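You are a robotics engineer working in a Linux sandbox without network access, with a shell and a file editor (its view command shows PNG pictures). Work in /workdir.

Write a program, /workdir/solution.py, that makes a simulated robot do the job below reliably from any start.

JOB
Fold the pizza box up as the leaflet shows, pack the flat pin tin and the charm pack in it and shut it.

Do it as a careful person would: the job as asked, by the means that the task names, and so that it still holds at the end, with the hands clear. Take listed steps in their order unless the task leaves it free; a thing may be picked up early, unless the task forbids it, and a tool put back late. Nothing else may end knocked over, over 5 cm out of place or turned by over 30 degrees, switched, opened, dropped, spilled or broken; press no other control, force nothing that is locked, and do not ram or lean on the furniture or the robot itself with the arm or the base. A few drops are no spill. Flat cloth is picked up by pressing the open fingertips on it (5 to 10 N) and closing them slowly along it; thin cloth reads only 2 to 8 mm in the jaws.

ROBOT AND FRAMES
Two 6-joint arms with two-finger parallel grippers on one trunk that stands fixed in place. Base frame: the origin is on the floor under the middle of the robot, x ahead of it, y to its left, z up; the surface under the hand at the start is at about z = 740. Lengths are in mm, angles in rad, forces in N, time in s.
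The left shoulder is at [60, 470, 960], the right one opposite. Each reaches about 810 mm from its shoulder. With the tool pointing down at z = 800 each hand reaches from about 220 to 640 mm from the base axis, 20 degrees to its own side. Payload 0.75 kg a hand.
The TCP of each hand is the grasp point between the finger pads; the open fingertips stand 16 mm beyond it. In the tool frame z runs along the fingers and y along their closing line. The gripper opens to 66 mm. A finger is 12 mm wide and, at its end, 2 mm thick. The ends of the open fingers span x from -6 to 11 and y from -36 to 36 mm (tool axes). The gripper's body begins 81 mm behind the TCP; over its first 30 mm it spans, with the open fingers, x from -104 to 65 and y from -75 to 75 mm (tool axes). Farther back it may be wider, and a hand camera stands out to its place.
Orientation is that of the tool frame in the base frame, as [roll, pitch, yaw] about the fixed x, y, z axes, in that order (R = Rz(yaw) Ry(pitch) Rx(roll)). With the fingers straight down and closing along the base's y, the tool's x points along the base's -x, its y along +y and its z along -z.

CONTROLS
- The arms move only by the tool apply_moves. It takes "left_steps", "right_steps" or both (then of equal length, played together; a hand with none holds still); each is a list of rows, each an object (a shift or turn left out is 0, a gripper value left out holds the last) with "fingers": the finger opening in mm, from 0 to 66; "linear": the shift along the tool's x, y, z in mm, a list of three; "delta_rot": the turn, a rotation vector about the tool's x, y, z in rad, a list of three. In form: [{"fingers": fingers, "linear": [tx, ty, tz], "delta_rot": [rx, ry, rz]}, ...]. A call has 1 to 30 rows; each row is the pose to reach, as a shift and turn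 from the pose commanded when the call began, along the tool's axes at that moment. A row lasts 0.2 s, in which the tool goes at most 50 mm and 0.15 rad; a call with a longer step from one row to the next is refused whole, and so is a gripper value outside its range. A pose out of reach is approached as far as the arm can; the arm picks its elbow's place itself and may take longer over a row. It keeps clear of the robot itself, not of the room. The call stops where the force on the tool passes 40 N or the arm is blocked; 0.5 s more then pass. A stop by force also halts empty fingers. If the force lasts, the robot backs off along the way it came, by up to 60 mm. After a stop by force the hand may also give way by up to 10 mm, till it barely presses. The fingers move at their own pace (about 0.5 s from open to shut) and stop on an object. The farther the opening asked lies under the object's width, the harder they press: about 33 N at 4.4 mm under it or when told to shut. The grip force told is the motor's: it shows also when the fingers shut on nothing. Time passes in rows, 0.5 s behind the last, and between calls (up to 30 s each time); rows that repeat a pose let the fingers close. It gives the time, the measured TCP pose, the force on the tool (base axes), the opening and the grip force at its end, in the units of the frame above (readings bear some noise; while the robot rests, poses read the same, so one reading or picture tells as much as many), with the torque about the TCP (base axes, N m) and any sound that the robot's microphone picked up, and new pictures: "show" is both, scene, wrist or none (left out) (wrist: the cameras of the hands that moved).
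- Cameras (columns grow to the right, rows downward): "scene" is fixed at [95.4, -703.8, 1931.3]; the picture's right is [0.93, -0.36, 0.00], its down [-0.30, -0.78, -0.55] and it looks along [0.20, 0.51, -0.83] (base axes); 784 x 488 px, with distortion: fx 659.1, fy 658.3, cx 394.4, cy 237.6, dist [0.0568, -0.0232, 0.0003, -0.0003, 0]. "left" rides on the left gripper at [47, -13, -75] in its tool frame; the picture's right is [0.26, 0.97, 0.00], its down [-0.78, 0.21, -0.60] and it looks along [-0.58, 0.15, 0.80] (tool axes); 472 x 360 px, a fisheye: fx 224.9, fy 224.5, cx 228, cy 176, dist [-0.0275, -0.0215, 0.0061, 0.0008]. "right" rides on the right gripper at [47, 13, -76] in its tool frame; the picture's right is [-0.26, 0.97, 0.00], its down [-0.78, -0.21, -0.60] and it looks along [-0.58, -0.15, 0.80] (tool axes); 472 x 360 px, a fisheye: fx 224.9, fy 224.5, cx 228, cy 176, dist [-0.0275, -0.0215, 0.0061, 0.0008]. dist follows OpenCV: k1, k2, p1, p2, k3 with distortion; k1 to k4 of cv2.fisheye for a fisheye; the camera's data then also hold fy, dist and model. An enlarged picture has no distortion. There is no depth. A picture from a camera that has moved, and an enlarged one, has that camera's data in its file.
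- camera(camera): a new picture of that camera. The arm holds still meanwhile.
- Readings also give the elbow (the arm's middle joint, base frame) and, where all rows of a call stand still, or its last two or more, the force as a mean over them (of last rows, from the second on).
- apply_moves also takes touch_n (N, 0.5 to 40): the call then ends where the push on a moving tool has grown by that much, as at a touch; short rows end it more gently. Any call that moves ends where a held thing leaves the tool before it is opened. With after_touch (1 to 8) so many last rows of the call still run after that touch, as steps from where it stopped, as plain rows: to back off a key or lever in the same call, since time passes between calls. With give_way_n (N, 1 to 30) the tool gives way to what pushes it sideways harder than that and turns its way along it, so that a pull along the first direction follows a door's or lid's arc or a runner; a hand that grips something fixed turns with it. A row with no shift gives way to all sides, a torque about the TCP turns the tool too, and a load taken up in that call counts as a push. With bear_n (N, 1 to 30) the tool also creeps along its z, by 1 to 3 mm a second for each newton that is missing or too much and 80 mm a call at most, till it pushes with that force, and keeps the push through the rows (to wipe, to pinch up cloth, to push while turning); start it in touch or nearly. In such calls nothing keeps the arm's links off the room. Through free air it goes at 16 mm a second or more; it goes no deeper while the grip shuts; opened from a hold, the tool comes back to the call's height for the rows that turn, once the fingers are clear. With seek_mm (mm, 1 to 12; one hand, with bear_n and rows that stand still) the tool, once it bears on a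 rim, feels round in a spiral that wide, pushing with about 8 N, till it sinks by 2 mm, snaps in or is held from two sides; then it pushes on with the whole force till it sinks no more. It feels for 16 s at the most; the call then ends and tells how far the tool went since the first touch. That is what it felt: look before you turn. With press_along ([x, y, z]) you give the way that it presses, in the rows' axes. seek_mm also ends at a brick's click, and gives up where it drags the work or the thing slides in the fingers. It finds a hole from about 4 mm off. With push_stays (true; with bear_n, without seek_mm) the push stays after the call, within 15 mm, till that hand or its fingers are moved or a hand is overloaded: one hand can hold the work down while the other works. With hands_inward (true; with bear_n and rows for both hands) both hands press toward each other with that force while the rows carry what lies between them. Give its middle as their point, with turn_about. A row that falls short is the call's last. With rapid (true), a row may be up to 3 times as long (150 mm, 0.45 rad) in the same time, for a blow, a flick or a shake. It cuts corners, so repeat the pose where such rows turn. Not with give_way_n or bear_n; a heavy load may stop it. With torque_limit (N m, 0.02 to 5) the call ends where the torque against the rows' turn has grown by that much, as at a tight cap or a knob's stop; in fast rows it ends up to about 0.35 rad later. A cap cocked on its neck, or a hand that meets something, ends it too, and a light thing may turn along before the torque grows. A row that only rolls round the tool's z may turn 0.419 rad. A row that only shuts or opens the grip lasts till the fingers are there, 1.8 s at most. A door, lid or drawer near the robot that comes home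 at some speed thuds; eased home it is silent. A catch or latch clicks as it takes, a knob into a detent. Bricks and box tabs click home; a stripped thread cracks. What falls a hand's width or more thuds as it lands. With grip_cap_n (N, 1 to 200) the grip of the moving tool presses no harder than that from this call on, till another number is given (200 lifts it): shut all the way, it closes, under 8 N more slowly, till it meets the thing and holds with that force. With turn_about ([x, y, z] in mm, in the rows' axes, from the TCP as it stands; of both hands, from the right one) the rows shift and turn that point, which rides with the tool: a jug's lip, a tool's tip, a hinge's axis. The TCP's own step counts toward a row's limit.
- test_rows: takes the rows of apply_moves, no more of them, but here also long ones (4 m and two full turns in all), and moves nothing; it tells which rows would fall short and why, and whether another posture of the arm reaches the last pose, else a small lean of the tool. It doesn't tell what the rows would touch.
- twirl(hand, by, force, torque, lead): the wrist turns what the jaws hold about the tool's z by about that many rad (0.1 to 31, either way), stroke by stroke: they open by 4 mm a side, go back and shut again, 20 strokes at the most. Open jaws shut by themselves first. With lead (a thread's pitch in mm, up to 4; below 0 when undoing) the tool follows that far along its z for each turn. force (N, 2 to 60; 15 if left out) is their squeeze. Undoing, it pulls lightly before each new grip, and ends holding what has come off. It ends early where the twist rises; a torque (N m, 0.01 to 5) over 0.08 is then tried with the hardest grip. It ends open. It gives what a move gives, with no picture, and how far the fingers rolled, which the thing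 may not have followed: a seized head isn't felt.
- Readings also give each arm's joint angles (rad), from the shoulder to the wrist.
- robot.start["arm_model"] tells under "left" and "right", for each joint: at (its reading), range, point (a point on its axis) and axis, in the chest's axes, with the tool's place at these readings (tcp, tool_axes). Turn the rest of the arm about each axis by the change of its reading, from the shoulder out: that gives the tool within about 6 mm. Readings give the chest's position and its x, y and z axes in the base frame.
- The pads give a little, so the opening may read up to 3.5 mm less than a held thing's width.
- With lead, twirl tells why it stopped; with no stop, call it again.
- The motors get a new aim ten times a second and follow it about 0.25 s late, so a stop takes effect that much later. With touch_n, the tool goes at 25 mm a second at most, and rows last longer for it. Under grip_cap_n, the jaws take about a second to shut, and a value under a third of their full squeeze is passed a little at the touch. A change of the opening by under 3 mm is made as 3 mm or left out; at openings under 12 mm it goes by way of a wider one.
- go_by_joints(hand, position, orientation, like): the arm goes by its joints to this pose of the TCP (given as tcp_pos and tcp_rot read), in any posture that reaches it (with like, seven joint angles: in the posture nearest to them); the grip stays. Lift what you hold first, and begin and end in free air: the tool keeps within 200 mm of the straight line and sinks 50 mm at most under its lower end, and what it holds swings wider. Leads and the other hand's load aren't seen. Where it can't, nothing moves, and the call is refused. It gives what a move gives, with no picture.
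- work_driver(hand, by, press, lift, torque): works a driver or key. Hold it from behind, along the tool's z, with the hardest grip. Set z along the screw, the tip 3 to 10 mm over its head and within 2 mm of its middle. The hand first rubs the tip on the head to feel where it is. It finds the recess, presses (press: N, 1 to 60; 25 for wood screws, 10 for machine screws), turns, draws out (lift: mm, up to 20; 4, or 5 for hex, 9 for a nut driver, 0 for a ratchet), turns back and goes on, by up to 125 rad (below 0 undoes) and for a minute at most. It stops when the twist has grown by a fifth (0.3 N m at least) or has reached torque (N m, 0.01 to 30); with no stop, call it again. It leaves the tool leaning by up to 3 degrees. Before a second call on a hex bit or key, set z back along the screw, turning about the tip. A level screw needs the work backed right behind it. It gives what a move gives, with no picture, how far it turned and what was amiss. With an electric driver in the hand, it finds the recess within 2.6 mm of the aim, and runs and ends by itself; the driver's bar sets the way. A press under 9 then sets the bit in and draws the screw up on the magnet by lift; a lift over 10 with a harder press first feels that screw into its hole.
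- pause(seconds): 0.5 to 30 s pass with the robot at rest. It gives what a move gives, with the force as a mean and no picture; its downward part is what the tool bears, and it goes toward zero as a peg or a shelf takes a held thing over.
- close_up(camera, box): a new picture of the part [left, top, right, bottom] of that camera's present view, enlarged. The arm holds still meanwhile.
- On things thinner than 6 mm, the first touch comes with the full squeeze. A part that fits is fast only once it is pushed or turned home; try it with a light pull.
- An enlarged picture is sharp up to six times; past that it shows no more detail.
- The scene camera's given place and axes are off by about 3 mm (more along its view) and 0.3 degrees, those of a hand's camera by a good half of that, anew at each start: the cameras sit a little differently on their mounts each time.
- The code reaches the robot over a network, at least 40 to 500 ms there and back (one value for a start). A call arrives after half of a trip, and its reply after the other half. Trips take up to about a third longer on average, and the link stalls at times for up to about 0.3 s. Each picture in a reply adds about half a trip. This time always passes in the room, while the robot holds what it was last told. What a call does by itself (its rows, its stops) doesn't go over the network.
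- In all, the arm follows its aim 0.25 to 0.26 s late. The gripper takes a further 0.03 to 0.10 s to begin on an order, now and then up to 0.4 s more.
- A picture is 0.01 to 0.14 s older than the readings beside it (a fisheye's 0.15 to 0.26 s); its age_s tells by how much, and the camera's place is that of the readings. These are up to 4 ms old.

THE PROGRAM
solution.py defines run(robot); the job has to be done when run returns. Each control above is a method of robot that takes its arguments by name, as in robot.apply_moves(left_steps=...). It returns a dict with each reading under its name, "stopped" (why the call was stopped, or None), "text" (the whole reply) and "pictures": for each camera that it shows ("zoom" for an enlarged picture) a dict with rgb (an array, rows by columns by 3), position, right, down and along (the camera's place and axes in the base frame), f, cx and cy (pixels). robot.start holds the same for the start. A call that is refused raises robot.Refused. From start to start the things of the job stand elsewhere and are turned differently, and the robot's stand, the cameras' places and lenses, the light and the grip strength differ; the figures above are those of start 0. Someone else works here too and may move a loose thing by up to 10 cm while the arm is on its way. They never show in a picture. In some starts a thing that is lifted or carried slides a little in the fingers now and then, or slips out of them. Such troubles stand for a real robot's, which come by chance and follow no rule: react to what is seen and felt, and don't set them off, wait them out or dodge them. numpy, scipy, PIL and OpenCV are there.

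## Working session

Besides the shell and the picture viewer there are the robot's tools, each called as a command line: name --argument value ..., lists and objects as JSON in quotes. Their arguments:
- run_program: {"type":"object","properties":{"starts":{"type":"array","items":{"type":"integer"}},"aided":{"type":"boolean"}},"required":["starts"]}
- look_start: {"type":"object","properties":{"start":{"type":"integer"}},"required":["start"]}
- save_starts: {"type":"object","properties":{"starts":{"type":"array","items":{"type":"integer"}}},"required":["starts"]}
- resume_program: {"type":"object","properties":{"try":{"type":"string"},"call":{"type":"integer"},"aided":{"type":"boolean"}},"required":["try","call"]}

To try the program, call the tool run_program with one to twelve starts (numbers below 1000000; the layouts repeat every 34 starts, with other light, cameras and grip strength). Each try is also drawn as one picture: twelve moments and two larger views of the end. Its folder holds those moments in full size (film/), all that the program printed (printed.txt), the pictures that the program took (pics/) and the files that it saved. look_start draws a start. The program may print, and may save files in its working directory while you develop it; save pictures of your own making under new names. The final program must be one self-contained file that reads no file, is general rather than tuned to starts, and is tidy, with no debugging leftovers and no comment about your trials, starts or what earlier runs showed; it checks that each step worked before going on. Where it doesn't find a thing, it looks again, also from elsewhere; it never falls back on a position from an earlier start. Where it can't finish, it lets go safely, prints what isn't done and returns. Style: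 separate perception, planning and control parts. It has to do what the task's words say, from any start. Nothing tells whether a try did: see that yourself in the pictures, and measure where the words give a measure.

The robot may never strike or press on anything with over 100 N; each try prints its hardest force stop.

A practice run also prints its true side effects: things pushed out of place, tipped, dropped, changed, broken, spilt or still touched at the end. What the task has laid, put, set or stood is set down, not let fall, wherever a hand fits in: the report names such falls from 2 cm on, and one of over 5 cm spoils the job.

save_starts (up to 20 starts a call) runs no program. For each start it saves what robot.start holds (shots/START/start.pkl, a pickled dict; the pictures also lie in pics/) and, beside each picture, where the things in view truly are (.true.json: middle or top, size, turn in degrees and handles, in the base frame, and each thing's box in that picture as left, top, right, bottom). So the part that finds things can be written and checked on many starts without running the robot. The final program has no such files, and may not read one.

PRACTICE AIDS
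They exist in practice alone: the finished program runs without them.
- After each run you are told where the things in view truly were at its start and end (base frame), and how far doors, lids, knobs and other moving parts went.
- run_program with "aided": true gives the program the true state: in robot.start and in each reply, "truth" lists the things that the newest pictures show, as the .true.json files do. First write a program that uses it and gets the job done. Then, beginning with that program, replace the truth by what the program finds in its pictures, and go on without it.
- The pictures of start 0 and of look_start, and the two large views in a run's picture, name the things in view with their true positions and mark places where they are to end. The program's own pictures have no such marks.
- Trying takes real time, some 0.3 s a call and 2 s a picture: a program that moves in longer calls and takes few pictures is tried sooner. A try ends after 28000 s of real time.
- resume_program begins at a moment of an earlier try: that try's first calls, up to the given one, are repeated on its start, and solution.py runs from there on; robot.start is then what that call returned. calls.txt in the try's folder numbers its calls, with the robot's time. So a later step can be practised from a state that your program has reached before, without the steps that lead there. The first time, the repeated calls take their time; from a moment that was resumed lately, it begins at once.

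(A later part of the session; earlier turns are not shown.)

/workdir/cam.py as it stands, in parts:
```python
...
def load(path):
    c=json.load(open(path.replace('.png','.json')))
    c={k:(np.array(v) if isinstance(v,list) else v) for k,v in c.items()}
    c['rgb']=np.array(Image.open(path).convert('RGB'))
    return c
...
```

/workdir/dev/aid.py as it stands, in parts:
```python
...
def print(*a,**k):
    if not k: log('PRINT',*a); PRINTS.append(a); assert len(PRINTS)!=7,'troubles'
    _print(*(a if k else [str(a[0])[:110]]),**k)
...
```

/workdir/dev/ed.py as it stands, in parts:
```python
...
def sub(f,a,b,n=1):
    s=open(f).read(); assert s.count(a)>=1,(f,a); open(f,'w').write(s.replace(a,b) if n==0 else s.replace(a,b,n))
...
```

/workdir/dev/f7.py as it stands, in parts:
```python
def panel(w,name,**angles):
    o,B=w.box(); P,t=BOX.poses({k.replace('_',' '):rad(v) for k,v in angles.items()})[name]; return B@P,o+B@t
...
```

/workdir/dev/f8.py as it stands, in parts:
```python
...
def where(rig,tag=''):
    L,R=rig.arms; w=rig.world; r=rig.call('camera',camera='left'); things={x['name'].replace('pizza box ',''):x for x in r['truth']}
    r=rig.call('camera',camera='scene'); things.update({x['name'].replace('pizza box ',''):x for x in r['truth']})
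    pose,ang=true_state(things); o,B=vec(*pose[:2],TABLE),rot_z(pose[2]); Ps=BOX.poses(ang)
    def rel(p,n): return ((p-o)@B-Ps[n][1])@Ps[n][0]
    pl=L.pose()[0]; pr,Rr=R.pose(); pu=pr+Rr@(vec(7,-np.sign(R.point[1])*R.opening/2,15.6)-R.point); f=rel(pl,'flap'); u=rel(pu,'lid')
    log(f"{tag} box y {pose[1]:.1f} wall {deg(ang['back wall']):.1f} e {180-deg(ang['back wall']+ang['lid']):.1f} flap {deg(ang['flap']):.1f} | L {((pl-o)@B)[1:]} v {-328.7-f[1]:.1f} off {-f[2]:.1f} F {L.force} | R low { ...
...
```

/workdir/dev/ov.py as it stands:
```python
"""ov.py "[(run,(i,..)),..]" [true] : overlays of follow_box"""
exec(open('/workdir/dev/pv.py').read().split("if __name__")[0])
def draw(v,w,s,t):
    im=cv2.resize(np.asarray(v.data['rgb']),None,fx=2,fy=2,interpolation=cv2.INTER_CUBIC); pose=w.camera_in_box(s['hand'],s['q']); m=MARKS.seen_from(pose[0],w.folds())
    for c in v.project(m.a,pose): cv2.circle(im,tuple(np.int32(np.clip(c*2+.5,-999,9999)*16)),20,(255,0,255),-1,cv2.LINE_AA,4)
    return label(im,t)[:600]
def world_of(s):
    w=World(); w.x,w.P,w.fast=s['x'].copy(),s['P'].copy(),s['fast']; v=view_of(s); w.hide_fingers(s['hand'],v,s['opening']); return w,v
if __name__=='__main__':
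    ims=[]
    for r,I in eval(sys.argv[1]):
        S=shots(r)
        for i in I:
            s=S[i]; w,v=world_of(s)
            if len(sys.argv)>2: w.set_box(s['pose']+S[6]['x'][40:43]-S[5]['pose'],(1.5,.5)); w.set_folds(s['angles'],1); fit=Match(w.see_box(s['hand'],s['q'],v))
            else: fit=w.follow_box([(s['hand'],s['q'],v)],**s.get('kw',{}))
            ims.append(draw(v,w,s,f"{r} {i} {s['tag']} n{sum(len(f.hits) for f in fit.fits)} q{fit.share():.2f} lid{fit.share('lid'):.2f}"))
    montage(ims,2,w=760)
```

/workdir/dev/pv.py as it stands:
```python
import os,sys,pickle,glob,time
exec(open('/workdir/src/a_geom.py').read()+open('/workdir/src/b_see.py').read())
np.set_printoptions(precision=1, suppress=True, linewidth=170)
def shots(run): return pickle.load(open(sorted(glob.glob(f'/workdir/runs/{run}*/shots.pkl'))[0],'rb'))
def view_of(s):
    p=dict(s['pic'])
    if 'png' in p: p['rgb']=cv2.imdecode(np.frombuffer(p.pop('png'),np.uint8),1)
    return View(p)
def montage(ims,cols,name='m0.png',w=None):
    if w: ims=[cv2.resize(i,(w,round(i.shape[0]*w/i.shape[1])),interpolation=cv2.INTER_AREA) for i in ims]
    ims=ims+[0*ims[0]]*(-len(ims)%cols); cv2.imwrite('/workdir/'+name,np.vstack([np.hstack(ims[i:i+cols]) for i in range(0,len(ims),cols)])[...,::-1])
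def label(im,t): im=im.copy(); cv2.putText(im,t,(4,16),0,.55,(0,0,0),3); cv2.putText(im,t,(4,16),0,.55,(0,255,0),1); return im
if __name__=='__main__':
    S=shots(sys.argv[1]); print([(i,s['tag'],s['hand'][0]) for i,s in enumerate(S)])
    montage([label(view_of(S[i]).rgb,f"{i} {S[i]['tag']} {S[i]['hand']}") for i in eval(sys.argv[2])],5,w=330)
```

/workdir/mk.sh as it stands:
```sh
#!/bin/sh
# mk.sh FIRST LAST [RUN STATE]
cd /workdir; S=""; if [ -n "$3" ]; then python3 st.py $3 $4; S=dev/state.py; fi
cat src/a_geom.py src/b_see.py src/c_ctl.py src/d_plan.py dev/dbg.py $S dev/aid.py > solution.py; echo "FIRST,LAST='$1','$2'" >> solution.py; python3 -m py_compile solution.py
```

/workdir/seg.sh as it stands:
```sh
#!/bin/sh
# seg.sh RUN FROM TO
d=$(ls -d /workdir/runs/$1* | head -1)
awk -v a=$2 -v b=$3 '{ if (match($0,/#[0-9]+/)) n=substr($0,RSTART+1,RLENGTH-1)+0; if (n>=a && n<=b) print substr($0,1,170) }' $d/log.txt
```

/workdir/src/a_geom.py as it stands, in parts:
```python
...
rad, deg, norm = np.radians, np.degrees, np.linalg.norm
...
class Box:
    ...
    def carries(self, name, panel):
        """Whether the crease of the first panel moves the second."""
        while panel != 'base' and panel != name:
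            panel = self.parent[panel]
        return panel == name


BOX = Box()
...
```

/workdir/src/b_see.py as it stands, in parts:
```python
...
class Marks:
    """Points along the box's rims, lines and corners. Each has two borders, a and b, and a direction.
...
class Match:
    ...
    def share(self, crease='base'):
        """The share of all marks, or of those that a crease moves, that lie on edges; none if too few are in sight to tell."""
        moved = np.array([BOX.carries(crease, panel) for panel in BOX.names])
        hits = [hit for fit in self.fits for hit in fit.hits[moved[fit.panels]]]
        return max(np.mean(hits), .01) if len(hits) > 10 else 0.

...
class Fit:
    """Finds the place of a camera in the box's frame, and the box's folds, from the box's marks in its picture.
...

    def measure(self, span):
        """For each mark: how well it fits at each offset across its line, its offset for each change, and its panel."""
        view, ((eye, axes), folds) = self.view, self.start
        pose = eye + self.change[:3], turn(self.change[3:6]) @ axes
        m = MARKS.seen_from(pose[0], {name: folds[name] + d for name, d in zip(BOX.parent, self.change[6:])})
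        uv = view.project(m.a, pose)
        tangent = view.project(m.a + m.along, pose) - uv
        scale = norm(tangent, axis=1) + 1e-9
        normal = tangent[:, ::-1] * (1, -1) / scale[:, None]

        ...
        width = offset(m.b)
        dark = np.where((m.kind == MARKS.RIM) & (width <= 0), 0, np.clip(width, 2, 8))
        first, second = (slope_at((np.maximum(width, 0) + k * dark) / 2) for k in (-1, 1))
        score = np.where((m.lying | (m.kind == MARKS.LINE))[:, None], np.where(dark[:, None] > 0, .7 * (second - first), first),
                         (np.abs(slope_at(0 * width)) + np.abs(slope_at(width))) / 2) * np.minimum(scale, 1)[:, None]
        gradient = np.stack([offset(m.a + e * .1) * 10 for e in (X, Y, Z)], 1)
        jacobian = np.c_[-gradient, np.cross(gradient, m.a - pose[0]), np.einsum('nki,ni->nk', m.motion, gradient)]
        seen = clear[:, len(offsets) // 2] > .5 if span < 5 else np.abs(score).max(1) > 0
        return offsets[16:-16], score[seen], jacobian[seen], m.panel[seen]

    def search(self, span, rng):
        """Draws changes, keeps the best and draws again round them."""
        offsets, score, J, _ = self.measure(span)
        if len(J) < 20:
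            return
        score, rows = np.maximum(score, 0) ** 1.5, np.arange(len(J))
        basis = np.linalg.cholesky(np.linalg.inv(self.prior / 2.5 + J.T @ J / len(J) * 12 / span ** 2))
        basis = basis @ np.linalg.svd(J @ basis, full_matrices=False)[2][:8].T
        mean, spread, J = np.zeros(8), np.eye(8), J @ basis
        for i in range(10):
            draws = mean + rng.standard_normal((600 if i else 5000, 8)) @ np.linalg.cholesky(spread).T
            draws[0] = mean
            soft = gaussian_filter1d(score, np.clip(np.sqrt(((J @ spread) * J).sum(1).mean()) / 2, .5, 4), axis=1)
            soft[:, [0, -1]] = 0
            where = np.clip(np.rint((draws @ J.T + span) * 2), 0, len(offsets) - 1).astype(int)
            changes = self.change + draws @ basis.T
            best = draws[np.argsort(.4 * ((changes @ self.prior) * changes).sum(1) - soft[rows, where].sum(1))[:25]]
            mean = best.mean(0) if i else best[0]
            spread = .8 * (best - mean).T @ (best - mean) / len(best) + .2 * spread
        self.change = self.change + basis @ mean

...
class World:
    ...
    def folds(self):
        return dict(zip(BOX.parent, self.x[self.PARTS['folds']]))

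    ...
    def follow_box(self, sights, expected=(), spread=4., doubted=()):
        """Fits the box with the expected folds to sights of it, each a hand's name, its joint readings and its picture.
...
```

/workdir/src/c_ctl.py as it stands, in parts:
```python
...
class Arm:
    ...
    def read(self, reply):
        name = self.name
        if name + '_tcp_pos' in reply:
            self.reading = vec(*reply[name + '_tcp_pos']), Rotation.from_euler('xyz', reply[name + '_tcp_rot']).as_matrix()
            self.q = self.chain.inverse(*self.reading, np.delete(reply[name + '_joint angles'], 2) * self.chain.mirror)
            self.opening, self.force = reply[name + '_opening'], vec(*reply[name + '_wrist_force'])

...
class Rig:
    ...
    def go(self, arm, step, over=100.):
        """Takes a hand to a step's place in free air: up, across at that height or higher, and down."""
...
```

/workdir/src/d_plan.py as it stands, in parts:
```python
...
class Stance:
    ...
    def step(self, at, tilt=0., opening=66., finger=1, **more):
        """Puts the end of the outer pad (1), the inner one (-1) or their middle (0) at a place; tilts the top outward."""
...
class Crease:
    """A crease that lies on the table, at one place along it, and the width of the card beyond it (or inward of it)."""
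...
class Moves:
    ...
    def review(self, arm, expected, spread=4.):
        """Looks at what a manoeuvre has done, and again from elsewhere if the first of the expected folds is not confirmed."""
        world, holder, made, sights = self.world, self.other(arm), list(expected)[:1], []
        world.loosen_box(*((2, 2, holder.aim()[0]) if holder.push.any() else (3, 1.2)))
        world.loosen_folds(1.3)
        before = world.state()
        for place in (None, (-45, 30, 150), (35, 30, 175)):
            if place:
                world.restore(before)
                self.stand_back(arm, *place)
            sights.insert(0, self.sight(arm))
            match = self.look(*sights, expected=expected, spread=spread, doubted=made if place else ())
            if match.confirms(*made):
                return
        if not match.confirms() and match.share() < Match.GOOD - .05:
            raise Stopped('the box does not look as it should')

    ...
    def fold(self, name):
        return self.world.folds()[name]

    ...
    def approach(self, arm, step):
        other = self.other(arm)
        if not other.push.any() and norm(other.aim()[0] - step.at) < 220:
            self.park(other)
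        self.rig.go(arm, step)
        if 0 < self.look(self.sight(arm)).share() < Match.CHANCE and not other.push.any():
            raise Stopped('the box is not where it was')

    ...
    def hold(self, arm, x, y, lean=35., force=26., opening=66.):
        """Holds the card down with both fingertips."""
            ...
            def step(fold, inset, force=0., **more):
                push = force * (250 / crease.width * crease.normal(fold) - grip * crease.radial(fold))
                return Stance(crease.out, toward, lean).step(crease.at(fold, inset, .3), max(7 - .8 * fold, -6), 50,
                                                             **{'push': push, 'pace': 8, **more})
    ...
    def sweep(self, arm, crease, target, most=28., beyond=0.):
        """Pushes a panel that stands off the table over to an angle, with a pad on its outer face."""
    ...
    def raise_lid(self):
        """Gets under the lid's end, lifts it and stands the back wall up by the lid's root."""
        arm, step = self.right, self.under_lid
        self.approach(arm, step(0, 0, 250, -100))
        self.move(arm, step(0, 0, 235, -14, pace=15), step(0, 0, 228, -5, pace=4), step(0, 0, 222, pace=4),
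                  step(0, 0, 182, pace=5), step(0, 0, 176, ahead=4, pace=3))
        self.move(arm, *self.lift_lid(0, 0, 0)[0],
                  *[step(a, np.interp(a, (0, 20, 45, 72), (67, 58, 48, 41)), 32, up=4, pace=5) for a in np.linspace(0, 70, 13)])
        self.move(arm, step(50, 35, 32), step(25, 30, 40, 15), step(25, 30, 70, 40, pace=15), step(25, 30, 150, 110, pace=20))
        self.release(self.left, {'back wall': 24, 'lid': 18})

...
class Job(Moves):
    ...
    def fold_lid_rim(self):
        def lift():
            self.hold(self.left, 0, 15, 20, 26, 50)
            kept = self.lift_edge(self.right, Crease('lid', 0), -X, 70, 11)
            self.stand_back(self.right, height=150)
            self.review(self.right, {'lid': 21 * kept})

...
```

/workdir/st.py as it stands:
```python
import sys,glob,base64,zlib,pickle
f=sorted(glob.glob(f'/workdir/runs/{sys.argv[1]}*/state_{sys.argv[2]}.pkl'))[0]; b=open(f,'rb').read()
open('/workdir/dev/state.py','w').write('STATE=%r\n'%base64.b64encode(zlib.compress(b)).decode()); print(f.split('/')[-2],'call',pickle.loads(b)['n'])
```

```bash
cd /workdir && sed -n 1,150p src/b_see.py; sed -n 85,184p src/a_geom.py
```

```text
# ======================================================================== perception

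class View:
    """A picture with its lens, its log brightness and a mask that leaves out the dark arms."""

    def __init__(self, picture):
        self.data = picture
        self.rgb = np.array(picture['rgb'], np.uint8, order='C')
        self.position = np.array(picture['position'], float)
        self.axes = np.c_[picture['right'], picture['down'], picture['along']].astype(float)
        rgb = self.rgb.astype(np.float32)
        self.light = np.log(rgb + 10) @ np.float32([.25, .35, .4])
        dark = (cv2.GaussianBlur(rgb[..., 0], (0, 0), 1) < 50).astype(np.uint8)
        dark = cv2.morphologyEx(dark, cv2.MORPH_OPEN, np.ones((5, 5), np.uint8))
        self.clear = (1 - cv2.dilate(dark, np.ones((9, 9), np.uint8))).astype(np.float32)

    def pixels(self, d):
        """Where points that are given in the camera's axes show in the picture."""
        c, (x, y, z) = self.data, np.moveaxis(d, -1, 0)
        k = c.get('dist')
        if c.get('model') == 'fisheye':
            r = np.maximum(np.hypot(x, y), 1e-9)
            a = np.arctan2(r, z)
            s = a * np.polyval([k[3], k[2], k[1], k[0], 1], np.minimum(a * a, 2.5)) / r
            u, v = x * s, y * s
        else:
            u, v = x / np.maximum(z, 1), y / np.maximum(z, 1)
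            if c.get('model') == 'radial':
                r2 = np.minimum(u * u + v * v, 1)
                s = np.polyval([k[4], k[1], k[0], 1], r2)
                u, v = (u * s + 2 * k[2] * u * v + k[3] * (r2 + 2 * u * u),
                        v * s + 2 * k[3] * u * v + k[2] * (r2 + 2 * v * v))
        return np.stack([c['cx'] + c['f'] * u, c['cy'] + c.get('fy', c['f']) * v], -1)

    def project(self, points, pose=None):
        position, axes = pose or (self.position, self.axes)
        return self.pixels((points - position) @ axes)

    def hide(self, corners, pose):
        """Leaves out a convex body."""
        edges = np.linspace(corners[:, None], corners[None], 6).reshape(-1, 3)
        outline = cv2.convexHull(np.int32(self.project(edges, pose)))
        for image in (self.clear, self.rgb):
            cv2.fillConvexPoly(image, outline, 0)
            cv2.polylines(image, [outline], True, 0, 9)


def sample(image, uv):
    uv = np.asarray(uv, np.float32)
    return cv2.remap(image, uv[..., 0], uv[..., 1], cv2.INTER_LINEAR, borderValue=0)


def peaks(score, offsets):
    """The place and height of the highest point in each row of scores; no height where it lies at an end."""
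    k = score[:, 1:-1].argmax(1) + 1
    before, top, after = (score[np.arange(len(score)), k + i] for i in (-1, 0, 1))
    shift = np.clip((after - before) / (2 * np.maximum(2 * top - before - after, 1e-9)), -1, 1)
    return offsets[k] + shift * (offsets[1] - offsets[0]), top * (top >= before) * (top >= after)


class Marks:
    """Points along the box's rims, lines and corners. Each has two borders, a and b, and a direction.

    The borders of a rim are those of the cut edge; a line is a slot or an open crease; a corner is a folded crease,
    with its inside and outside. Some marks are there only while a crease is open (-1) or folded (1).
    """
    RIM, LINE, CORNER = range(3)
    RIMS = [
        ('side*', [(141, 92), (141, -92)]),
        ('front ear*', [(97, 153.7), (129.3, 153.7), (139, 133.6), (139, 96)]),
        ('back ear*', [(139, -96), (139, -130.7), (128, -149.8), (104, -149.8)]),
        ('inner wall', [(0, 200.1), (31, 200.1)]), ('inner wall', [(35, 202.7), (65, 202.7)]),
        ('inner wall', [(69, 200.1), (86.3, 200.1), (88.3, 157)]),
        ('wing*', [(100, -156.8), (108.5, -164.2), (119, -180.7), (128, -198.8), (128, -307), (89, -321.9)]),
        ('flap', [(81, -331), (70.4, -369.2), (0, -369.2)]),
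        ('front wall', [(93.4, 143), (93.4, 100)], 'side*', 1), ('back wall', [(92, -100), (92, -143)], 'side*', 1),
    ]
    LINES = [
        ('base', [(91.5, 88), (91.5, -90)], 'side*', -1, 4), ('base', [(0, -96.5), (88, -96.5)], 'back wall', -1, 4),
        ('base', [(0, 97), (28, 97)], 'front wall', -1, 4), ('base', [(34, 90.3), (67.5, 90.3)], 'inner wall', -1, 4.3),
        ('back wall', [(0, -146), (85, -146)], 'lid', -1, 4), ('lid', [(87.3, -156), (87.3, -320)], 'wing*', -1, 4),
        ('lid', [(0, -328.7), (78, -328.7)], 'flap', -1, 4),
        ('side*', [(98, 94), (137, 94)], 'side*', -1, 4), ('side*', [(98, -94), (137, -94)], 'side*', -1, 4),
        ('front wall', [(94.2, 100), (94.2, 143)], 'side*', -1, 1.6), ('back wall', [(93.5, -100), (93.5, -143)], 'side*', -1, 3),
    ]
    CORNERS = [
        ('side*', [(91.5, 88), (91.5, -88)]), ('front ear*', [(97, 93.5), (137, 93.5)]), ('back ear*', [(137, -93.5), (97, -93.5)]),
        ('front wall', [(0, 96.5), (90, 96.5)]), ('wall top', [(0, 145.5), (86, 145.5)]), ('inner wall', [(0, 152.5), (86, 152.5)]),
        ('back wall', [(90, -96.5), (0, -96.5)]), ('lid', [(85, -146), (0, -146)]), ('wing*', [(87.3, -156), (87.3, -320)]),
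        ('flap', [(78, -328.7), (0, -328.7)]),
    ]

    def __init__(self):
        rows = []
        for kind, entries in enumerate((self.RIMS, self.LINES, [(name, line, name, 1) for name, line in self.CORNERS])):
            rows += [row for entry in entries for s in (1, -1) for row in self.lay_out(s, kind, *entry)]
        self.flat, self.kind, self.panel, self.crease, self.state = (np.array(c) for c in zip(*rows))
        self.carried = np.array([[BOX.carries(name, panel) for name in BOX.parent] for panel in BOX.names])[self.panel]

    @staticmethod
    def lay_out(s, kind, panel, line, crease='base', state=0, width=0., step=5.):
        panel, crease = (BOX.names.index(name.replace('*', '+' if s > 0 else '-')) for name in (panel, crease))
        for p, q in zip(line, line[1:]):
            p, q = vec(*p, BOX.THICK), vec(*q, BOX.THICK)
            along, count = unit(q - p), max(1, round(norm(q - p) / step))
            across = np.cross(Z, along)
            for m in np.linspace(p, q, 2 * count + 1)[1::2]:
                a, b = (m - across * width / 2, m + across * width / 2) if width else (m, m - Z * BOX.THICK)
                yield np.array([a, b, along, across, Z]) * (s, 1, 1), kind, panel, crease, state

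    @staticmethod
    def in_sight(points, eye, poses):
        """Which points no panel hides from the eye."""
        free, points = np.ones(len(points), bool), points + (eye - points) / norm(eye - points, axis=1)[:, None]
        for name, (R, t) in poses.items():
            e, p, corners = (eye - t) @ R, (points - t) @ R, BOX.outline[name]
            inward = (np.roll(corners, -1, 0) - corners)[:, ::-1] * (1, -1)
            for z in (.6, BOX.THICK - .6):
                share = (z - e[2]) / (p[:, 2] - e[2] + 1e-9)
                hit = e[:2] + share[:, None] * (p - e)[:, :2]
                inside = (hit @ inward.T > (corners * inward).sum(1) + .5 * norm(inward, axis=1)).all(1)
                free &= ~(inside & (share > 0) & (share < 1))
        return free

    def seen_from(self, eye, folds):
        """The marks that are in sight at these folds, in the box's frame, and how they move with each fold."""
        poses = BOX.poses(folds)
        R, t = (np.array([poses[n][i] for n in BOX.names]) for i in (0, 1))
        a, b, along, across, up = np.einsum('nij,nkj->kni', R[self.panel], self.flat)
        a, b, fold = a + t[self.panel], b + t[self.panel], rad([folds.get(n, 0.) for n in BOX.names])[self.crease]
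        middle, half, corner = (a + b) / 2, fold[:, None] / 2, (self.kind == self.CORNER)[:, None]
        inward = (up * np.cos(half) + across * np.sin(half)) * BOX.THICK / 2
        a, b = np.where(corner, middle + inward / np.cos(half), a), np.where(corner, middle - inward, b)
        there = self.state * (fold - rad(30)) >= 0
        free = self.in_sight(np.r_[a, b], eye, poses).reshape(2, -1) & there
        lying = (up[:, 2] > .99) & (a[:, 2] < 8) & ~corner[:, 0]
        a, b, keep = np.where(free[0][:, None], a, b), np.where((free[1] | lying)[:, None], b, a), free.any(0)
        pivots, axes = (np.einsum('nij,nj->ni', R[1:], v) for v in (list(BOX.pivot.values()), np.cross(list(BOX.out.values()), Z)))
        motion = np.cross(axes, a[keep, None] - pivots - t[1:]) * self.carried[keep, :, None] * rad(1)
        return SimpleNamespace(motion=motion, **{k: v[keep] for k, v in dict(
            a=a, b=b, along=along, across=across, lying=lying, kind=self.kind, panel=self.panel).items()})


MARKS = Marks()


class Overhead:
    """A picture redrawn as seen from straight above, true for what lies at one height."""
    def inverse(self, p, R, near=None):
        w = p - R[:, 2] * self.HAND - self.shoulder
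        upper, offset = norm(self.UPPER), np.arctan2(self.UPPER[0], self.UPPER[2])
        bend = np.arccos(np.clip((w @ w - upper ** 2 - self.FORE ** 2) / (2 * upper * self.FORE), -1, 1))
        lean = np.arctan2(np.hypot(w[0], w[1]), w[2]) - np.arctan2(self.FORE * np.sin(bend),
                                                                   upper + self.FORE * np.cos(bend))
        arm = vec(np.arctan2(w[1], w[0]), lean - offset, bend + offset)
        M = (rot_z(arm[0]) @ rot_y(lean + bend)).T @ R
        a, b, c = np.arctan2(M[1, 2], M[0, 2]), np.arccos(np.clip(M[2, 2], -1, 1)), np.arctan2(M[2, 1], -M[2, 0])
        both = np.r_[arm, a, b, c], np.r_[arm, wrap(a + np.pi), -b, wrap(c + np.pi)]
        return both[0] if near is None else min(both, key=lambda q: np.abs(q - near).sum())

    def levers(self, q, point, direction):
        """The lever (m) about each joint of a force on a point that is given in the tool frame."""
        p, R, axes, points = self.forward(q)
        return np.einsum('ij,ij->i', np.cross(p + R @ point - points, direction), axes) / 1000

    def weight_levers(self, q):
        return self.levers(q, vec(10, 0, -110), -Z)


def mirrored(half):
    return half + [(-x, y) for x, y in half[::-1]]


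class Box:
    """The blank as a tree of stiff panels. Its frame lies under the middle of the base, y toward the front wall."""
    THICK = 3.
    STRIP = 'front wall', 'wall top', 'inner wall'
    # name: parent, a point of the crease, the direction away from it, the outline (clockwise; * for each side)
    PANELS = {
        'base': (None, None, None, mirrored([(91.5, 96.5), (91.5, -96.5)])),
        'side*': ('base', (91.5, 0), (1, 0), [(91.5, 93.5), (141, 93.5), (141, -93.5), (91.5, -93.5)]),
        'front ear*': ('side*', (0, 93.5), (0, 1), [(95, 153.7), (129.3, 153.7), (139, 133.6), (139, 93.5), (95, 93.5)]),
        'back ear*': ('side*', (0, -93.5), (0, -1),
                      [(95, -93.5), (139, -93.5), (139, -130.7), (128, -149.8), (95, -149.8)]),
        'front wall': ('base', (0, 96.5), (0, 1), mirrored([(93.4, 145.5), (93.4, 96.5)])),
        'wall top': ('front wall', (0, 145.5), (0, 1), mirrored([(88.9, 152.5), (88.9, 145.5)])),
        'inner wall': ('wall top', (0, 152.5), (0, 1), mirrored([(86.3, 200.1), (88.6, 152.5)])),
        'back wall': ('base', (0, -96.5), (0, -1), mirrored([(92, -96.5), (92, -146)])),
        'lid': ('back wall', (0, -146), (0, -1), mirrored([(87.3, -146), (87.3, -328.7)])),
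        'wing*': ('lid', (87.3, 0), (1, 0), [(87.3, -152.7), (95.3, -152.7), (108.5, -164.2), (119, -180.7),
                                             (128, -198.8), (128, -307), (87.3, -322.5)]),
        'flap': ('lid', (0, -328.7), (0, -1), mirrored([(81.6, -328.7), (70.4, -369.2)])),
    }

    def __init__(self):
        self.parent, self.pivot, self.out, self.outline = {}, {}, {}, {}
        for key, (parent, pivot, out, outline) in self.PANELS.items():
            for s in (-1, 1) if '*' in key else (1,):
                mark = '+' if s > 0 else '-'
                name = key.replace('*', mark)
                self.outline[name] = (np.array(outline) * (s, 1))[::s]
                if parent:
                    self.parent[name] = parent.replace('*', mark)
                    self.pivot[name] = vec(s * pivot[0], pivot[1], self.THICK / 2)
                    self.out[name] = vec(s * out[0], out[1], 0)
        self.names = list(self.outline)

    def poses(self, folds):
        """For each panel (R, t), which take its points from the flat blank to where these folds (degrees) put them."""
        poses = {'base': (np.eye(3), np.zeros(3))}
        for name, parent in self.parent.items():
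            R, t = poses[parent]
            fold = turn(np.cross(self.out[name], Z) * rad(folds.get(name, 0.)))
            poses[name] = R @ fold, t + R @ (self.pivot[name] - fold @ self.pivot[name])
        return poses

    def place(self, panel, point, folds):
        """Where a point of the flat blank comes to lie, and how its panel is turned."""
        R, t = self.poses(folds)[panel]
        return R @ point + t, R

    @staticmethod
    def rests(crease):
        """The ways in which a crease, with those that are folded together with it, may come to rest."""
        if crease in Box.STRIP:
            names = Box.STRIP
            folds = (0, 0, 0), (20, 5, 5), (48, 10, 8), (58, 30, 2), (50, 50, 12), (48, 52, 33), (52, 35, 70), (90, 80, 100)
        elif crease in ('back wall', 'lid'):
            names = 'back wall', 'lid'
            folds = (0, 0), (2, 9), (3, 20), (3, 35), (23, 17), (45, 30), (50, 52), (70, 60), (88, 75), (89, 91)
        else:
            names, folds = (crease,), [(a,) for a in range(-5, 96, 20)]
        return [dict(zip(names, f)) for f in folds]

    def carries(self, name, panel):
        """Whether the crease of the first panel moves the second."""
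        while panel != 'base' and panel != name:
            panel = self.parent[panel]
        return panel == name


BOX = Box()

# colour: weights of red, green and blue that bring it out; stripes: where it has that colour, across its width;
# quarters: the quarter turns from its length along which a hand may come to take it
Thing = namedtuple('Thing', 'name length width colour stripes quarters')
THINGS = (Thing('flat pin tin', 75, 48, (-.6, -.4, 1), ((-24, 24),), (0, 2)),
          Thing('charm pack', 57, 57, (-1.7, 1.7, 0), ((-28.5, -15), (15, 28.5)), (0, 1, 2, 3)))
```

```bash
cd /workdir && python3 dev/ov.py "[('134_start33',(56,)),('134_start37',(66,)),('134_start36',(57,)),('134_start38',(58,))]"; ./seg.sh 134_start33 260 284 | cut -c1-200;
```

```text
  #260 S53 sweep r n455 q0.71 h0.38 T [405. -44.] 0.3 E [0.7 1.2 0.6] wing-=92(-1)
#261 r go [ -45. -305.  150.] err [ 0.4 -0.7  1. ] F [ 9.  4. -3.] o 65.8
  #263 S54 sweep rr n964 q0.70 h0.60 MORE T [405. -44.] 0.3 E [2.1 1.9 0.6] 
== state fold_lid_rim at call 263 clock 573.9
===== fold_back
#264 l go [-0. 42. 78.] err [1.7 0.3 1.2] F [ 3. -3.  4.] o 44.0
  #266 S55 hold l n267 q0.95 T [405. -44.] 0.3 E [1.4 2.5 0.3] 
#267 l hold [-0. 42.  3.] err [ 2.7 -1.7  0.2] F [-10.  10.  20.] o 44.0
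#268 r go [  -0. -396.  100.] err [ 0.8 -0.1 -0. ] F [-8.  4.  5.] o 0.0
  #270 S56 raise_lid r n357 q0.59 T [405. -40.] -0.0 E [ 3.9 20.4  1. ] 
#271 r raise_lid [  -0. -322.    3.] err [-0.2  2.2  0.3] F [ 9. -3. -9.] o 0.0
#274 r raise_lid [  -0. -104.   79.] err [-1.8  0.1 -1.1] F [-3. -4. -6.] o 0.0
#275 r raise_lid [  -0. -319.   81.] err [-1.   0.5 -1.5] F [-3.  2. -7.] o 0.0
#276 l release [-2. 19. 93.] err [ 1.8 -0.2  1.8] F [-1. -0. -7.] o 44.0
  #278 S57 raise_lid l n315 q0.64 h0.59 T [405. -40.] 0.0 E [ 1.8 15.6  0.3] back wall=30(-5) lid=18(+1)
== state fold_back at call 278 clock 620.4
===== pack_things
#279 l go [ 29. 237.  86.] err [ 2.2 -1.3  1.3] F [ 2. -1.  5.] o 66.0
  #281 S58 things [0.82, 0.9] [('flat pin tin', [436.0, 208.0, 762.0], [-2.5, -3.0], 2), ('charm pack', [534.0, 214.0, 762.0], [2.5, -3.0], 1)]
#282 l pack [ 31. 236.  18.] err [-0.6 -1.9 -0.5] F [ 3. -2.  5.] o 66.0
#283 l pack [ 31. 236.   4.] err [ 1.1 -2.3  7.3] F [-12.   7.  18.] o 66.0
#284 l pack [ 31. 236.  12.] err [-1.5  0.1 -0. ] F [10. -4. -2.] o 47.3
```

View /workdir/m0.png

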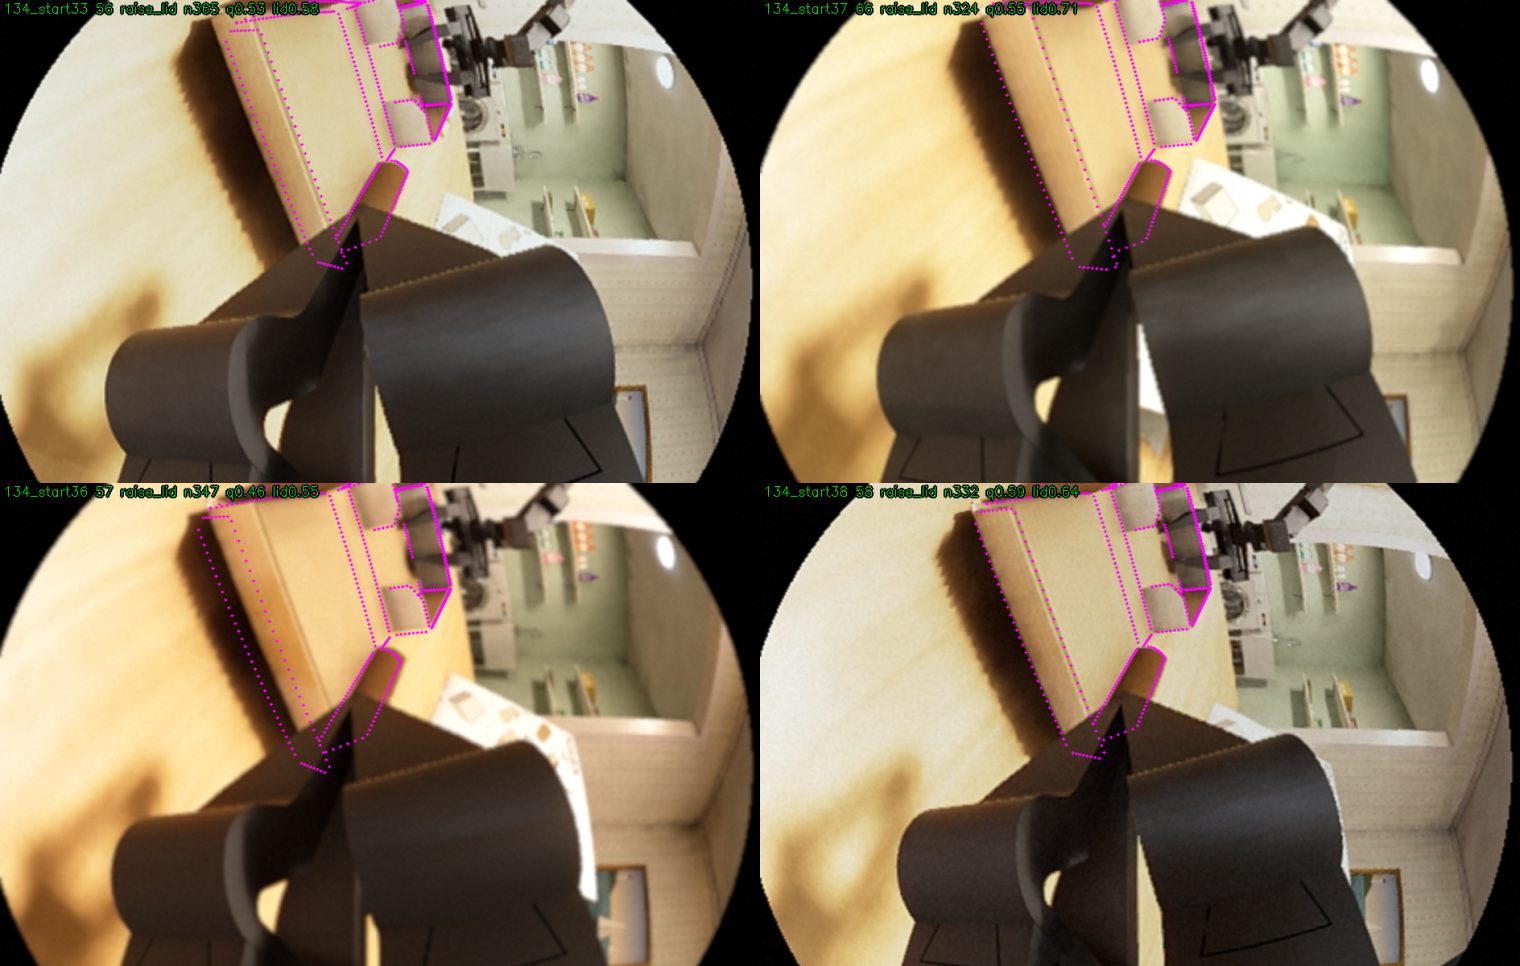

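```bash
cd /workdir && mkdir -p old/v16 && cp src/*.py old/v16/ && cat dev/ed.py && cat dev/pv.py | head -8 | cut -c1-220 && cat dev/t13.py | cut -c1-240
```

```text
import re
def sub(f,a,b,n=1):
    s=open(f).read(); assert s.count(a)>=1,(f,a); open(f,'w').write(s.replace(a,b) if n==0 else s.replace(a,b,n))
def cut(f,a,b,new):
    s=open(f).read(); i=s.index(a); j=s.index(b,i) if b else len(s); open(f,'w').write(s[:i]+new+s[j:])
A,B,C,D=('/workdir/src/'+n for n in('a_geom.py','b_see.py','c_ctl.py','d_plan.py'))
import os,sys,pickle,glob,time
exec(open('/workdir/src/a_geom.py').read()+open('/workdir/src/b_see.py').read())
np.set_printoptions(precision=1, suppress=True, linewidth=170)
def shots(run): return pickle.load(open(sorted(glob.glob(f'/workdir/runs/{run}*/shots.pkl'))[0],'rb'))
def view_of(s):
    p=dict(s['pic'])
    if 'png' in p: p['rgb']=cv2.imdecode(np.frombuffer(p.pop('png'),np.uint8),1)
    return View(p)
"""joint looks: recorded multi-look reviews and take_stocks"""
import os; os.environ['OMP_NUM_THREADS']=os.environ['OPENBLAS_NUM_THREADS']='1'
exec(open('/workdir/dev/ov.py').read().split("if __name__==")[0]); cv2.setNumThreads(1)
def run(d):
    S=pickle.load(open(d+'/shots.pkl','rb')); out=[]; i=0
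    while i<len(S)-1:
        s=S[i]; G=[s]
        while i+1<len(S) and S[i+1]['tag']==s['tag'] and 'kw' in S[i+1] and 'kw' in s and S[i+1]['n']-S[i]['n']<=3 and ('expected' in s['kw'] and S[i+1]['kw'].get('expected')==s['kw']['expected'] or s['tag']=='take_stock'): i+=1; G.append(S
        i+=1
        if len(G)<2 or not s['kw'].get('doubted') or not s.get('angles'): continue
        sights=[]; t=time.process_time()
        for k,g in enumerate(G):
            w,_=world_of(s); w.loosen_box(1,.4); w.loosen_folds(.7); sights.insert(0 if s['tag']!='take_stock' else k,(g['hand'],g['q'],world_of(g)[1]))
            if k==0: continue
            m=w.follow_box(sights,**s['kw'])
            if m.confirms(*s['kw']['doubted']): break
        F=w.folds(); A=G[-1]['angles']; c=list(s['kw']['doubted'])
        out.append(f"{d[5:]} #{s['n']} {s['tag']} {k+1}/{len(G)} q{m.share():.2f} h{m.share(c[0]):.2f} t{time.process_time()-t:.0f} "+' '.join(f'{n}={A[n]:.0f}({F[n]-A[n]:+.0f})' for n in A if n in c or abs(F[n]-A[n])>10))
    return out
import multiprocessing as mp
with mp.Pool(2) as p:
    for o in p.imap(run,[d for r in ('109','117','130') for d in sorted(glob.glob(f'runs/{r}*'))]): print(*o,sep='\n',end='\n'*bool(o))
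```

```bash
cd /workdir && cat > dev/t14.py <<'EOF'
"""first review looks: h by corner/rim/edge-on"""
import os; os.environ['OMP_NUM_THREADS']=os.environ['OPENBLAS_NUM_THREADS']='1'
exec(open('/workdir/dev/ov.py').read().split("if __name__==")[0]); cv2.setNumThreads(1)
_seen=Marks.seen_from
LAST={}
def seen_from(self,eye,folds):
    m=_seen(self,eye,folds); up=np.cross(m.along,m.across); d=eye-m.a
    face=np.abs((up*d).sum(1))/norm(d,axis=1)
    m.panel=m.panel+0; LAST['m']=m; LAST['face']=face; return m
Marks.seen_from=seen_from
_measure=Fit.measure
import inspect,textwrap
src=open('/workdir/src/b_see.py').read(); i=src.index('    def measure'); j=src.index('    def search')
exec(textwrap.dedent(src[i:j]).replace('return offsets[16:-16]',"self.kinds,self.face=m.kind[seen],LAST['face'][seen]; return offsets[16:-16]")); Fit.measure=measure
def run(d):
    S=pickle.load(open(d+'/shots.pkl','rb')); out=[]
    for i,s in enumerate(S):
        if s['tag'] not in TAGS or not s.get('kw',{}).get('expected') or not s.get('angles'): continue
        w,v=world_of(s); kw=dict(s['kw']); kw['doubted']=(); c=list(kw['expected'])[0]
        m=w.follow_box([(s['hand'],s['q'],v)],**kw)
        if not m.fits: continue
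        f=m.fits[0]; own=f.panels==BOX.names.index(c); mv=np.array([BOX.carries(c,p) for p in BOX.names])[f.panels]
        def st(k): return f'{f.hits[k].sum():2d}/{k.sum():2d}'
        rim=mv&~(own&(f.kinds==2))
        out.append(f"{c:10s} {d[5:]} S{i} q{m.share():.2f} h{m.share(c):.2f} corner {st(own&(f.kinds==2))} edge {st(rim&(f.face<.1))} rim {st(rim&(f.face>=.1))} {s['angles'][c]:.0f}({w.folds()[c]-s['angles'][c]:+.0f})")
    return out
TAGS=sys.argv[1].split(',')
import multiprocessing as mp
with mp.Pool(2) as p: print(*sorted(sum(p.map(run,[d for r in sys.argv[2].split(',') for d in sorted(glob.glob(f'runs/{r}*'))]),[])),sep='\n')
EOF
python3 dev/t14.py sweep 130,134
```

```text
side+      130_start29 S14 q0.74 h0.74 corner 35/35 edge  2/14 rim 32/44 90(+1)
side+      130_start29 S37 q0.58 h0.79 corner 34/34 edge  0/ 0 rim 55/78 90(+1)
side+      130_start31 S16 q0.78 h0.79 corner 31/35 edge  6/14 rim 36/43 89(+1)
side+      130_start31 S38 q0.73 h0.80 corner 34/34 edge  0/ 0 rim 51/72 90(-0)
side+      130_start32 S14 q0.55 h0.19 corner  0/ 0 edge  0/ 0 rim 11/59 -0(+9)
side+      130_start32 S15 q0.61 h0.30 corner  0/ 0 edge  0/ 0 rim 16/53 -0(+4)
side+      130_start32 S21 q0.75 h0.74 corner  0/ 0 edge  0/ 0 rim 48/65 -0(+1)
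side+      130_start32 S22 q0.66 h0.23 corner  0/ 0 edge  0/ 0 rim 12/52 -0(+10)
side+      130_start32 S28 q0.68 h0.80 corner 35/35 edge 11/14 rim 28/44 89(+1)
side+      130_start32 S52 q0.76 h0.89 corner 33/33 edge  0/ 0 rim 54/65 90(-0)
side+      130_start33 S14 q0.69 h0.73 corner 32/35 edge  3/14 rim 33/44 90(+0)
side+      130_start33 S37 q0.73 h0.81 corner 34/34 edge  0/ 0 rim 51/71 91(+0)
side+      130_start34 S17 q0.80 h0.80 corner 35/35 edge  6/14 rim 34/45 89(-0)
side+      130_start34 S39 q0.68 h0.81 corner 34/34 edge  0/ 0 rim 56/77 89(+0)
side+      130_start35 S14 q0.67 h0.38 corner  0/ 0 edge  0/ 0 rim 24/64 9(+0)
side+      130_start35 S15 q0.73 h0.46 corner  0/ 0 edge  0/ 0 rim 24/52 9(+0)
side+      130_start35 S16 q0.66 h0.53 corner  0/ 0 edge  0/ 0 rim 46/87 9(+1)
side+      130_start35 S22 q0.75 h0.84 corner 33/35 edge  7/10 rim 37/47 88(+1)
side+      130_start35 S49 q0.72 h0.84 corner 33/33 edge  0/ 0 rim 54/70 88(-0)
side+      134_start32 S17 q0.68 h0.81 corner 29/35 edge 11/14 rim 35/44 89(+1)
side+      134_start32 S40 q0.74 h0.87 corner 34/34 edge  0/ 0 rim 56/70 90(+0)
side+      134_start33 S14 q0.74 h0.75 corner 35/35 edge  1/14 rim 33/43 91(+0)
side+      134_start33 S37 q0.67 h0.80 corner 34/34 edge  0/ 0 rim 53/75 91(-0)
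side+      134_start35 S14 q0.60 h0.22 corner  0/ 0 edge  0/ 0 rim 14/63 21(-9)
side+      134_start35 S15 q0.64 h0.17 corner  0/ 0 edge  0/ 0 rim  9/53 21(-9)
side+      134_start35 S17 q0.71 h0.68 corner 31/35 edge  0/14 rim 32/44 90(+0)
side+      134_start35 S42 q0.70 h0.74 corner 33/33 edge  0/ 0 rim 40/66 91(-1)
side+      134_start36 S15 q0.63 h0.78 corner 25/25 edge 14/14 rim 26/44 90(+1)
side+      134_start36 S38 q0.72 h0.87 corner 33/33 edge  0/ 0 rim 55/68 90(+0)
side+      134_start37 S15 q0.51 h0.33 corner  0/ 0 edge  0/ 0 rim 20/61 23(-13)
side+      134_start37 S16 q0.61 h0.13 corner  0/ 0 edge  0/ 0 rim  7/53 23(-13)
side+      134_start37 S17 q0.52 h0.51 corner  0/ 0 edge  0/ 0 rim 44/87 23(-14)
side+      134_start37 S19 q0.67 h0.78 corner 31/35 edge  7/14 rim 35/44 88(+1)
side+      134_start37 S44 q0.78 h0.87 corner 34/34 edge  0/ 0 rim 56/70 89(+0)
side+      134_start38 S16 q0.65 h0.81 corner 35/35 edge 11/14 rim 28/42 90(+0)
side+      134_start38 S40 q0.72 h0.83 corner 34/34 edge  0/ 0 rim 53/71 90(+0)
side-      130_start29 S20 q0.72 h0.84 corner 24/24 edge  0/ 0 rim 13/20 88(+0)
side-      130_start31 S22 q0.72 h0.88 corner 24/24 edge  0/ 0 rim 14/19 87(+0)
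side-      130_start32 S36 q0.72 h0.86 corner 24/24 edge  0/ 0 rim 14/20 89(+1)
side-      130_start33 S20 q0.76 h0.93 corner 24/24 edge  0/ 0 rim 16/19 89(+0)
side-      130_start34 S23 q0.72 h0.83 corner 25/25 edge  0/ 0 rim 13/21 87(-0)
side-      130_start35 S30 q0.70 h0.88 corner 23/24 edge  0/ 0 rim 15/19 87(+0)
side-      134_start32 S23 q0.76 h0.84 corner 23/24 edge  0/ 0 rim 14/20 87(+1)
side-      134_start33 S20 q0.74 h0.91 corner 24/24 edge  0/ 0 rim 15/19 89(+0)
side-      134_start35 S25 q0.70 h0.86 corner 24/24 edge  0/ 0 rim 14/20 87(+0)
side-      134_start36 S21 q0.73 h1.00 corner 24/24 edge  0/ 0 rim 19/19 89(+5)
side-      134_start37 S27 q0.73 h0.89 corner 24/24 edge  0/ 0 rim 16/21 87(+1)
side-      134_start38 S24 q0.74 h0.91 corner 24/24 edge  0/ 0 rim 15/19 90(+0)
wing+      130_start29 S53 q0.75 h0.71 corner 23/25 edge  0/ 0 rim 22/38 95(+2)
wing+      130_start31 S53 q0.77 h0.72 corner 31/33 edge  0/ 0 rim 20/38 94(+1)
wing+      130_start33 S57 q0.82 h0.75 corner 21/22 edge  0/ 0 rim 24/38 94(+2)
wing+      130_start34 S53 q0.78 h0.75 corner 25/25 edge  0/ 0 rim 22/38 94(+2)
wing+      130_start35 S63 q0.83 h0.76 corner 31/33 edge  0/ 0 rim 23/38 94(+2)
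wing+      134_start32 S56 q0.62 h0.71 corner 23/33 edge 22/30 rim  0/ 0 65(+41)
wing+      134_start33 S51 q0.82 h0.78 corner 22/22 edge  0/ 0 rim 21/33 95(+2)
wing+      134_start35 S56 q0.81 h0.77 corner 32/33 edge  0/ 0 rim 23/38 95(+1)
wing+      134_start36 S52 q0.74 h0.88 corner 21/21 edge  0/ 0 rim 24/30 95(+3)
wing+      134_start37 S61 q0.76 h0.74 corner 26/28 edge  0/ 0 rim 23/38 94(+2)
wing+      134_start38 S54 q0.76 h0.71 corner 24/25 edge  0/ 0 rim 21/38 94(+1)
wing-      130_start29 S55 q0.73 h0.58 corner 13/24 edge  0/ 0 rim 13/21 92(-0)
wing-      130_start31 S55 q0.76 h0.91 corner 24/24 edge  0/ 0 rim 17/21 88(+4)
wing-      130_start33 S59 q0.77 h0.87 corner 20/24 edge  0/ 0 rim 19/21 90(+4)
wing-      130_start34 S55 q0.74 h0.80 corner 18/24 edge  0/ 0 rim 18/21 92(+3)
wing-      130_start35 S65 q0.75 h0.80 corner 24/24 edge  0/ 0 rim 13/22 90(+3)
wing-      134_start32 S61 q0.68 h0.67 corner 17/24 edge 13/21 rim  0/ 0 59(+40)
wing-      134_start33 S53 q0.72 h0.58 corner 10/24 edge  0/ 0 rim 16/21 92(+3)
wing-      134_start33 S54 q0.71 h0.75 corner 24/33 edge 26/34 rim  0/ 0 92(+2)
wing-      134_start35 S58 q0.75 h0.83 corner 24/24 edge  0/ 0 rim 14/22 88(+3)
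wing-      134_start36 S54 q0.65 h0.33 corner  3/24 edge  0/ 0 rim 12/21 92(+1)
wing-      134_start36 S55 q0.69 h0.64 corner 16/33 edge 27/34 rim  0/ 0 92(+3)
wing-      134_start37 S63 q0.71 h0.35 corner  3/24 edge  0/ 0 rim 13/22 91(+1)
wing-      134_start37 S64 q0.74 h0.69 corner 24/33 edge 22/34 rim  0/ 0 91(+3)
wing-      134_start38 S56 q0.72 h0.85 corner 24/24 edge  0/ 0 rim 15/22 90(+3)
```

```bash
cd /workdir && for d in runs/13[04]_*; do awk '/===== fold_lid_rim/{f=1} /===== fold_back/{f=0} f' $d/log.txt | grep -E "sweep r+ " | sed -E 's/.*T (\[[^]]*\] [-0-9.]+).*/\1/' | tr '\n' ' '; echo; done
python3 - <<'EOF'
exec(open('/workdir/dev/ed.py').read())
sub(B,"""        return SimpleNamespace(motion=motion, **{k: v[keep] for k, v in dict(
            a=a, b=b, along=along, across=across, lying=lying, kind=self.kind, panel=self.panel).items()})""",
"""        edge_on = np.abs(((eye - a) * up).sum(1)) < .1 * norm(eye - a, axis=1)
        return SimpleNamespace(motion=motion, **{k: v[keep] for k, v in dict(
            a=a, b=b, along=along, across=across, lying=lying, edge_on=edge_on, kind=self.kind, panel=self.panel).items()})""")
sub(B,"its offset for each change, and its panel.\"\"\"","its offset for each change, and the panel that it vouches for.\n\n        A panel that is seen edge on lies along its own crease, so its marks vouch for no fold.\n        \"\"\"")
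sub(B,"jacobian[seen], m.panel[seen]","jacobian[seen], np.where(m.edge_on, 0, m.panel)[seen]")
sub(D,"(None, (-45, 30, 150), (35, 30, 175))","(None, (35, 30, 175), (-45, 30, 150))")
sub(D,"self.approach(arm, step(0, 0, 250, -100))","self.rig.go(arm, step(0, 0, 250, -100))")
sub(D,"""            self.hold(self.left, 0, 15, 20, 26, 50)
            self.sweep(self.right, Crease(name, -250), 172)""","""            self.hold(self.left, 0, -55, 30)
            self.sweep(self.right, Crease(name, -218), 172)""")
EOF
./mk.sh fold_lid_rim fold_back 134_start32 fold_front
```

```text
[402. -47.] 0.0 [398. -49.] -2.9 [398. -49.] -2.9 [401. -49.] -0.8 
[404. -44.] 0.3 [400. -44.] -3.0 [400. -44.] -3.0 [404. -44.] 0.3 

[405. -42.] 0.7 [401. -44.] -2.3 [401. -44.] -2.3 [404. -43.] 0.7 
[406. -45.] 0.4 [402. -47.] -2.4 [402. -47.] -2.4 [405. -46.] -0.0 
[408. -45.] 0.0 [404. -44.] -3.3 [404. -44.] -3.3 [408. -44.] -0.3 
[403. -46.] 0.4 [396. -46.] -5.9 [402. -40.] 0.1 [409. -39.] 6.2 
[405. -44.] 0.3 [402. -45.] -2.3 [402. -45.] -2.3 [405. -44.] 0.3 [405. -44.] 0.3 
[409. -48.] -0.0 [406. -48.] -3.1 [406. -48.] -3.1 [411. -47.] 0.3 
[408. -47.] 0.1 [404. -49.] -2.6 [404. -49.] -2.6 [408. -49.] -0.1 [408. -49.] -0.1 
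[405. -45.] 0.5 [402. -45.] -2.4 [402. -45.] -2.3 [405. -45.] 0.9 [405. -45.] 0.9 
[409. -41.] 0.8 [406. -43.] -2.1 [406. -43.] -2.1 [409. -42.] 0.5 
134_start32 call 210
```

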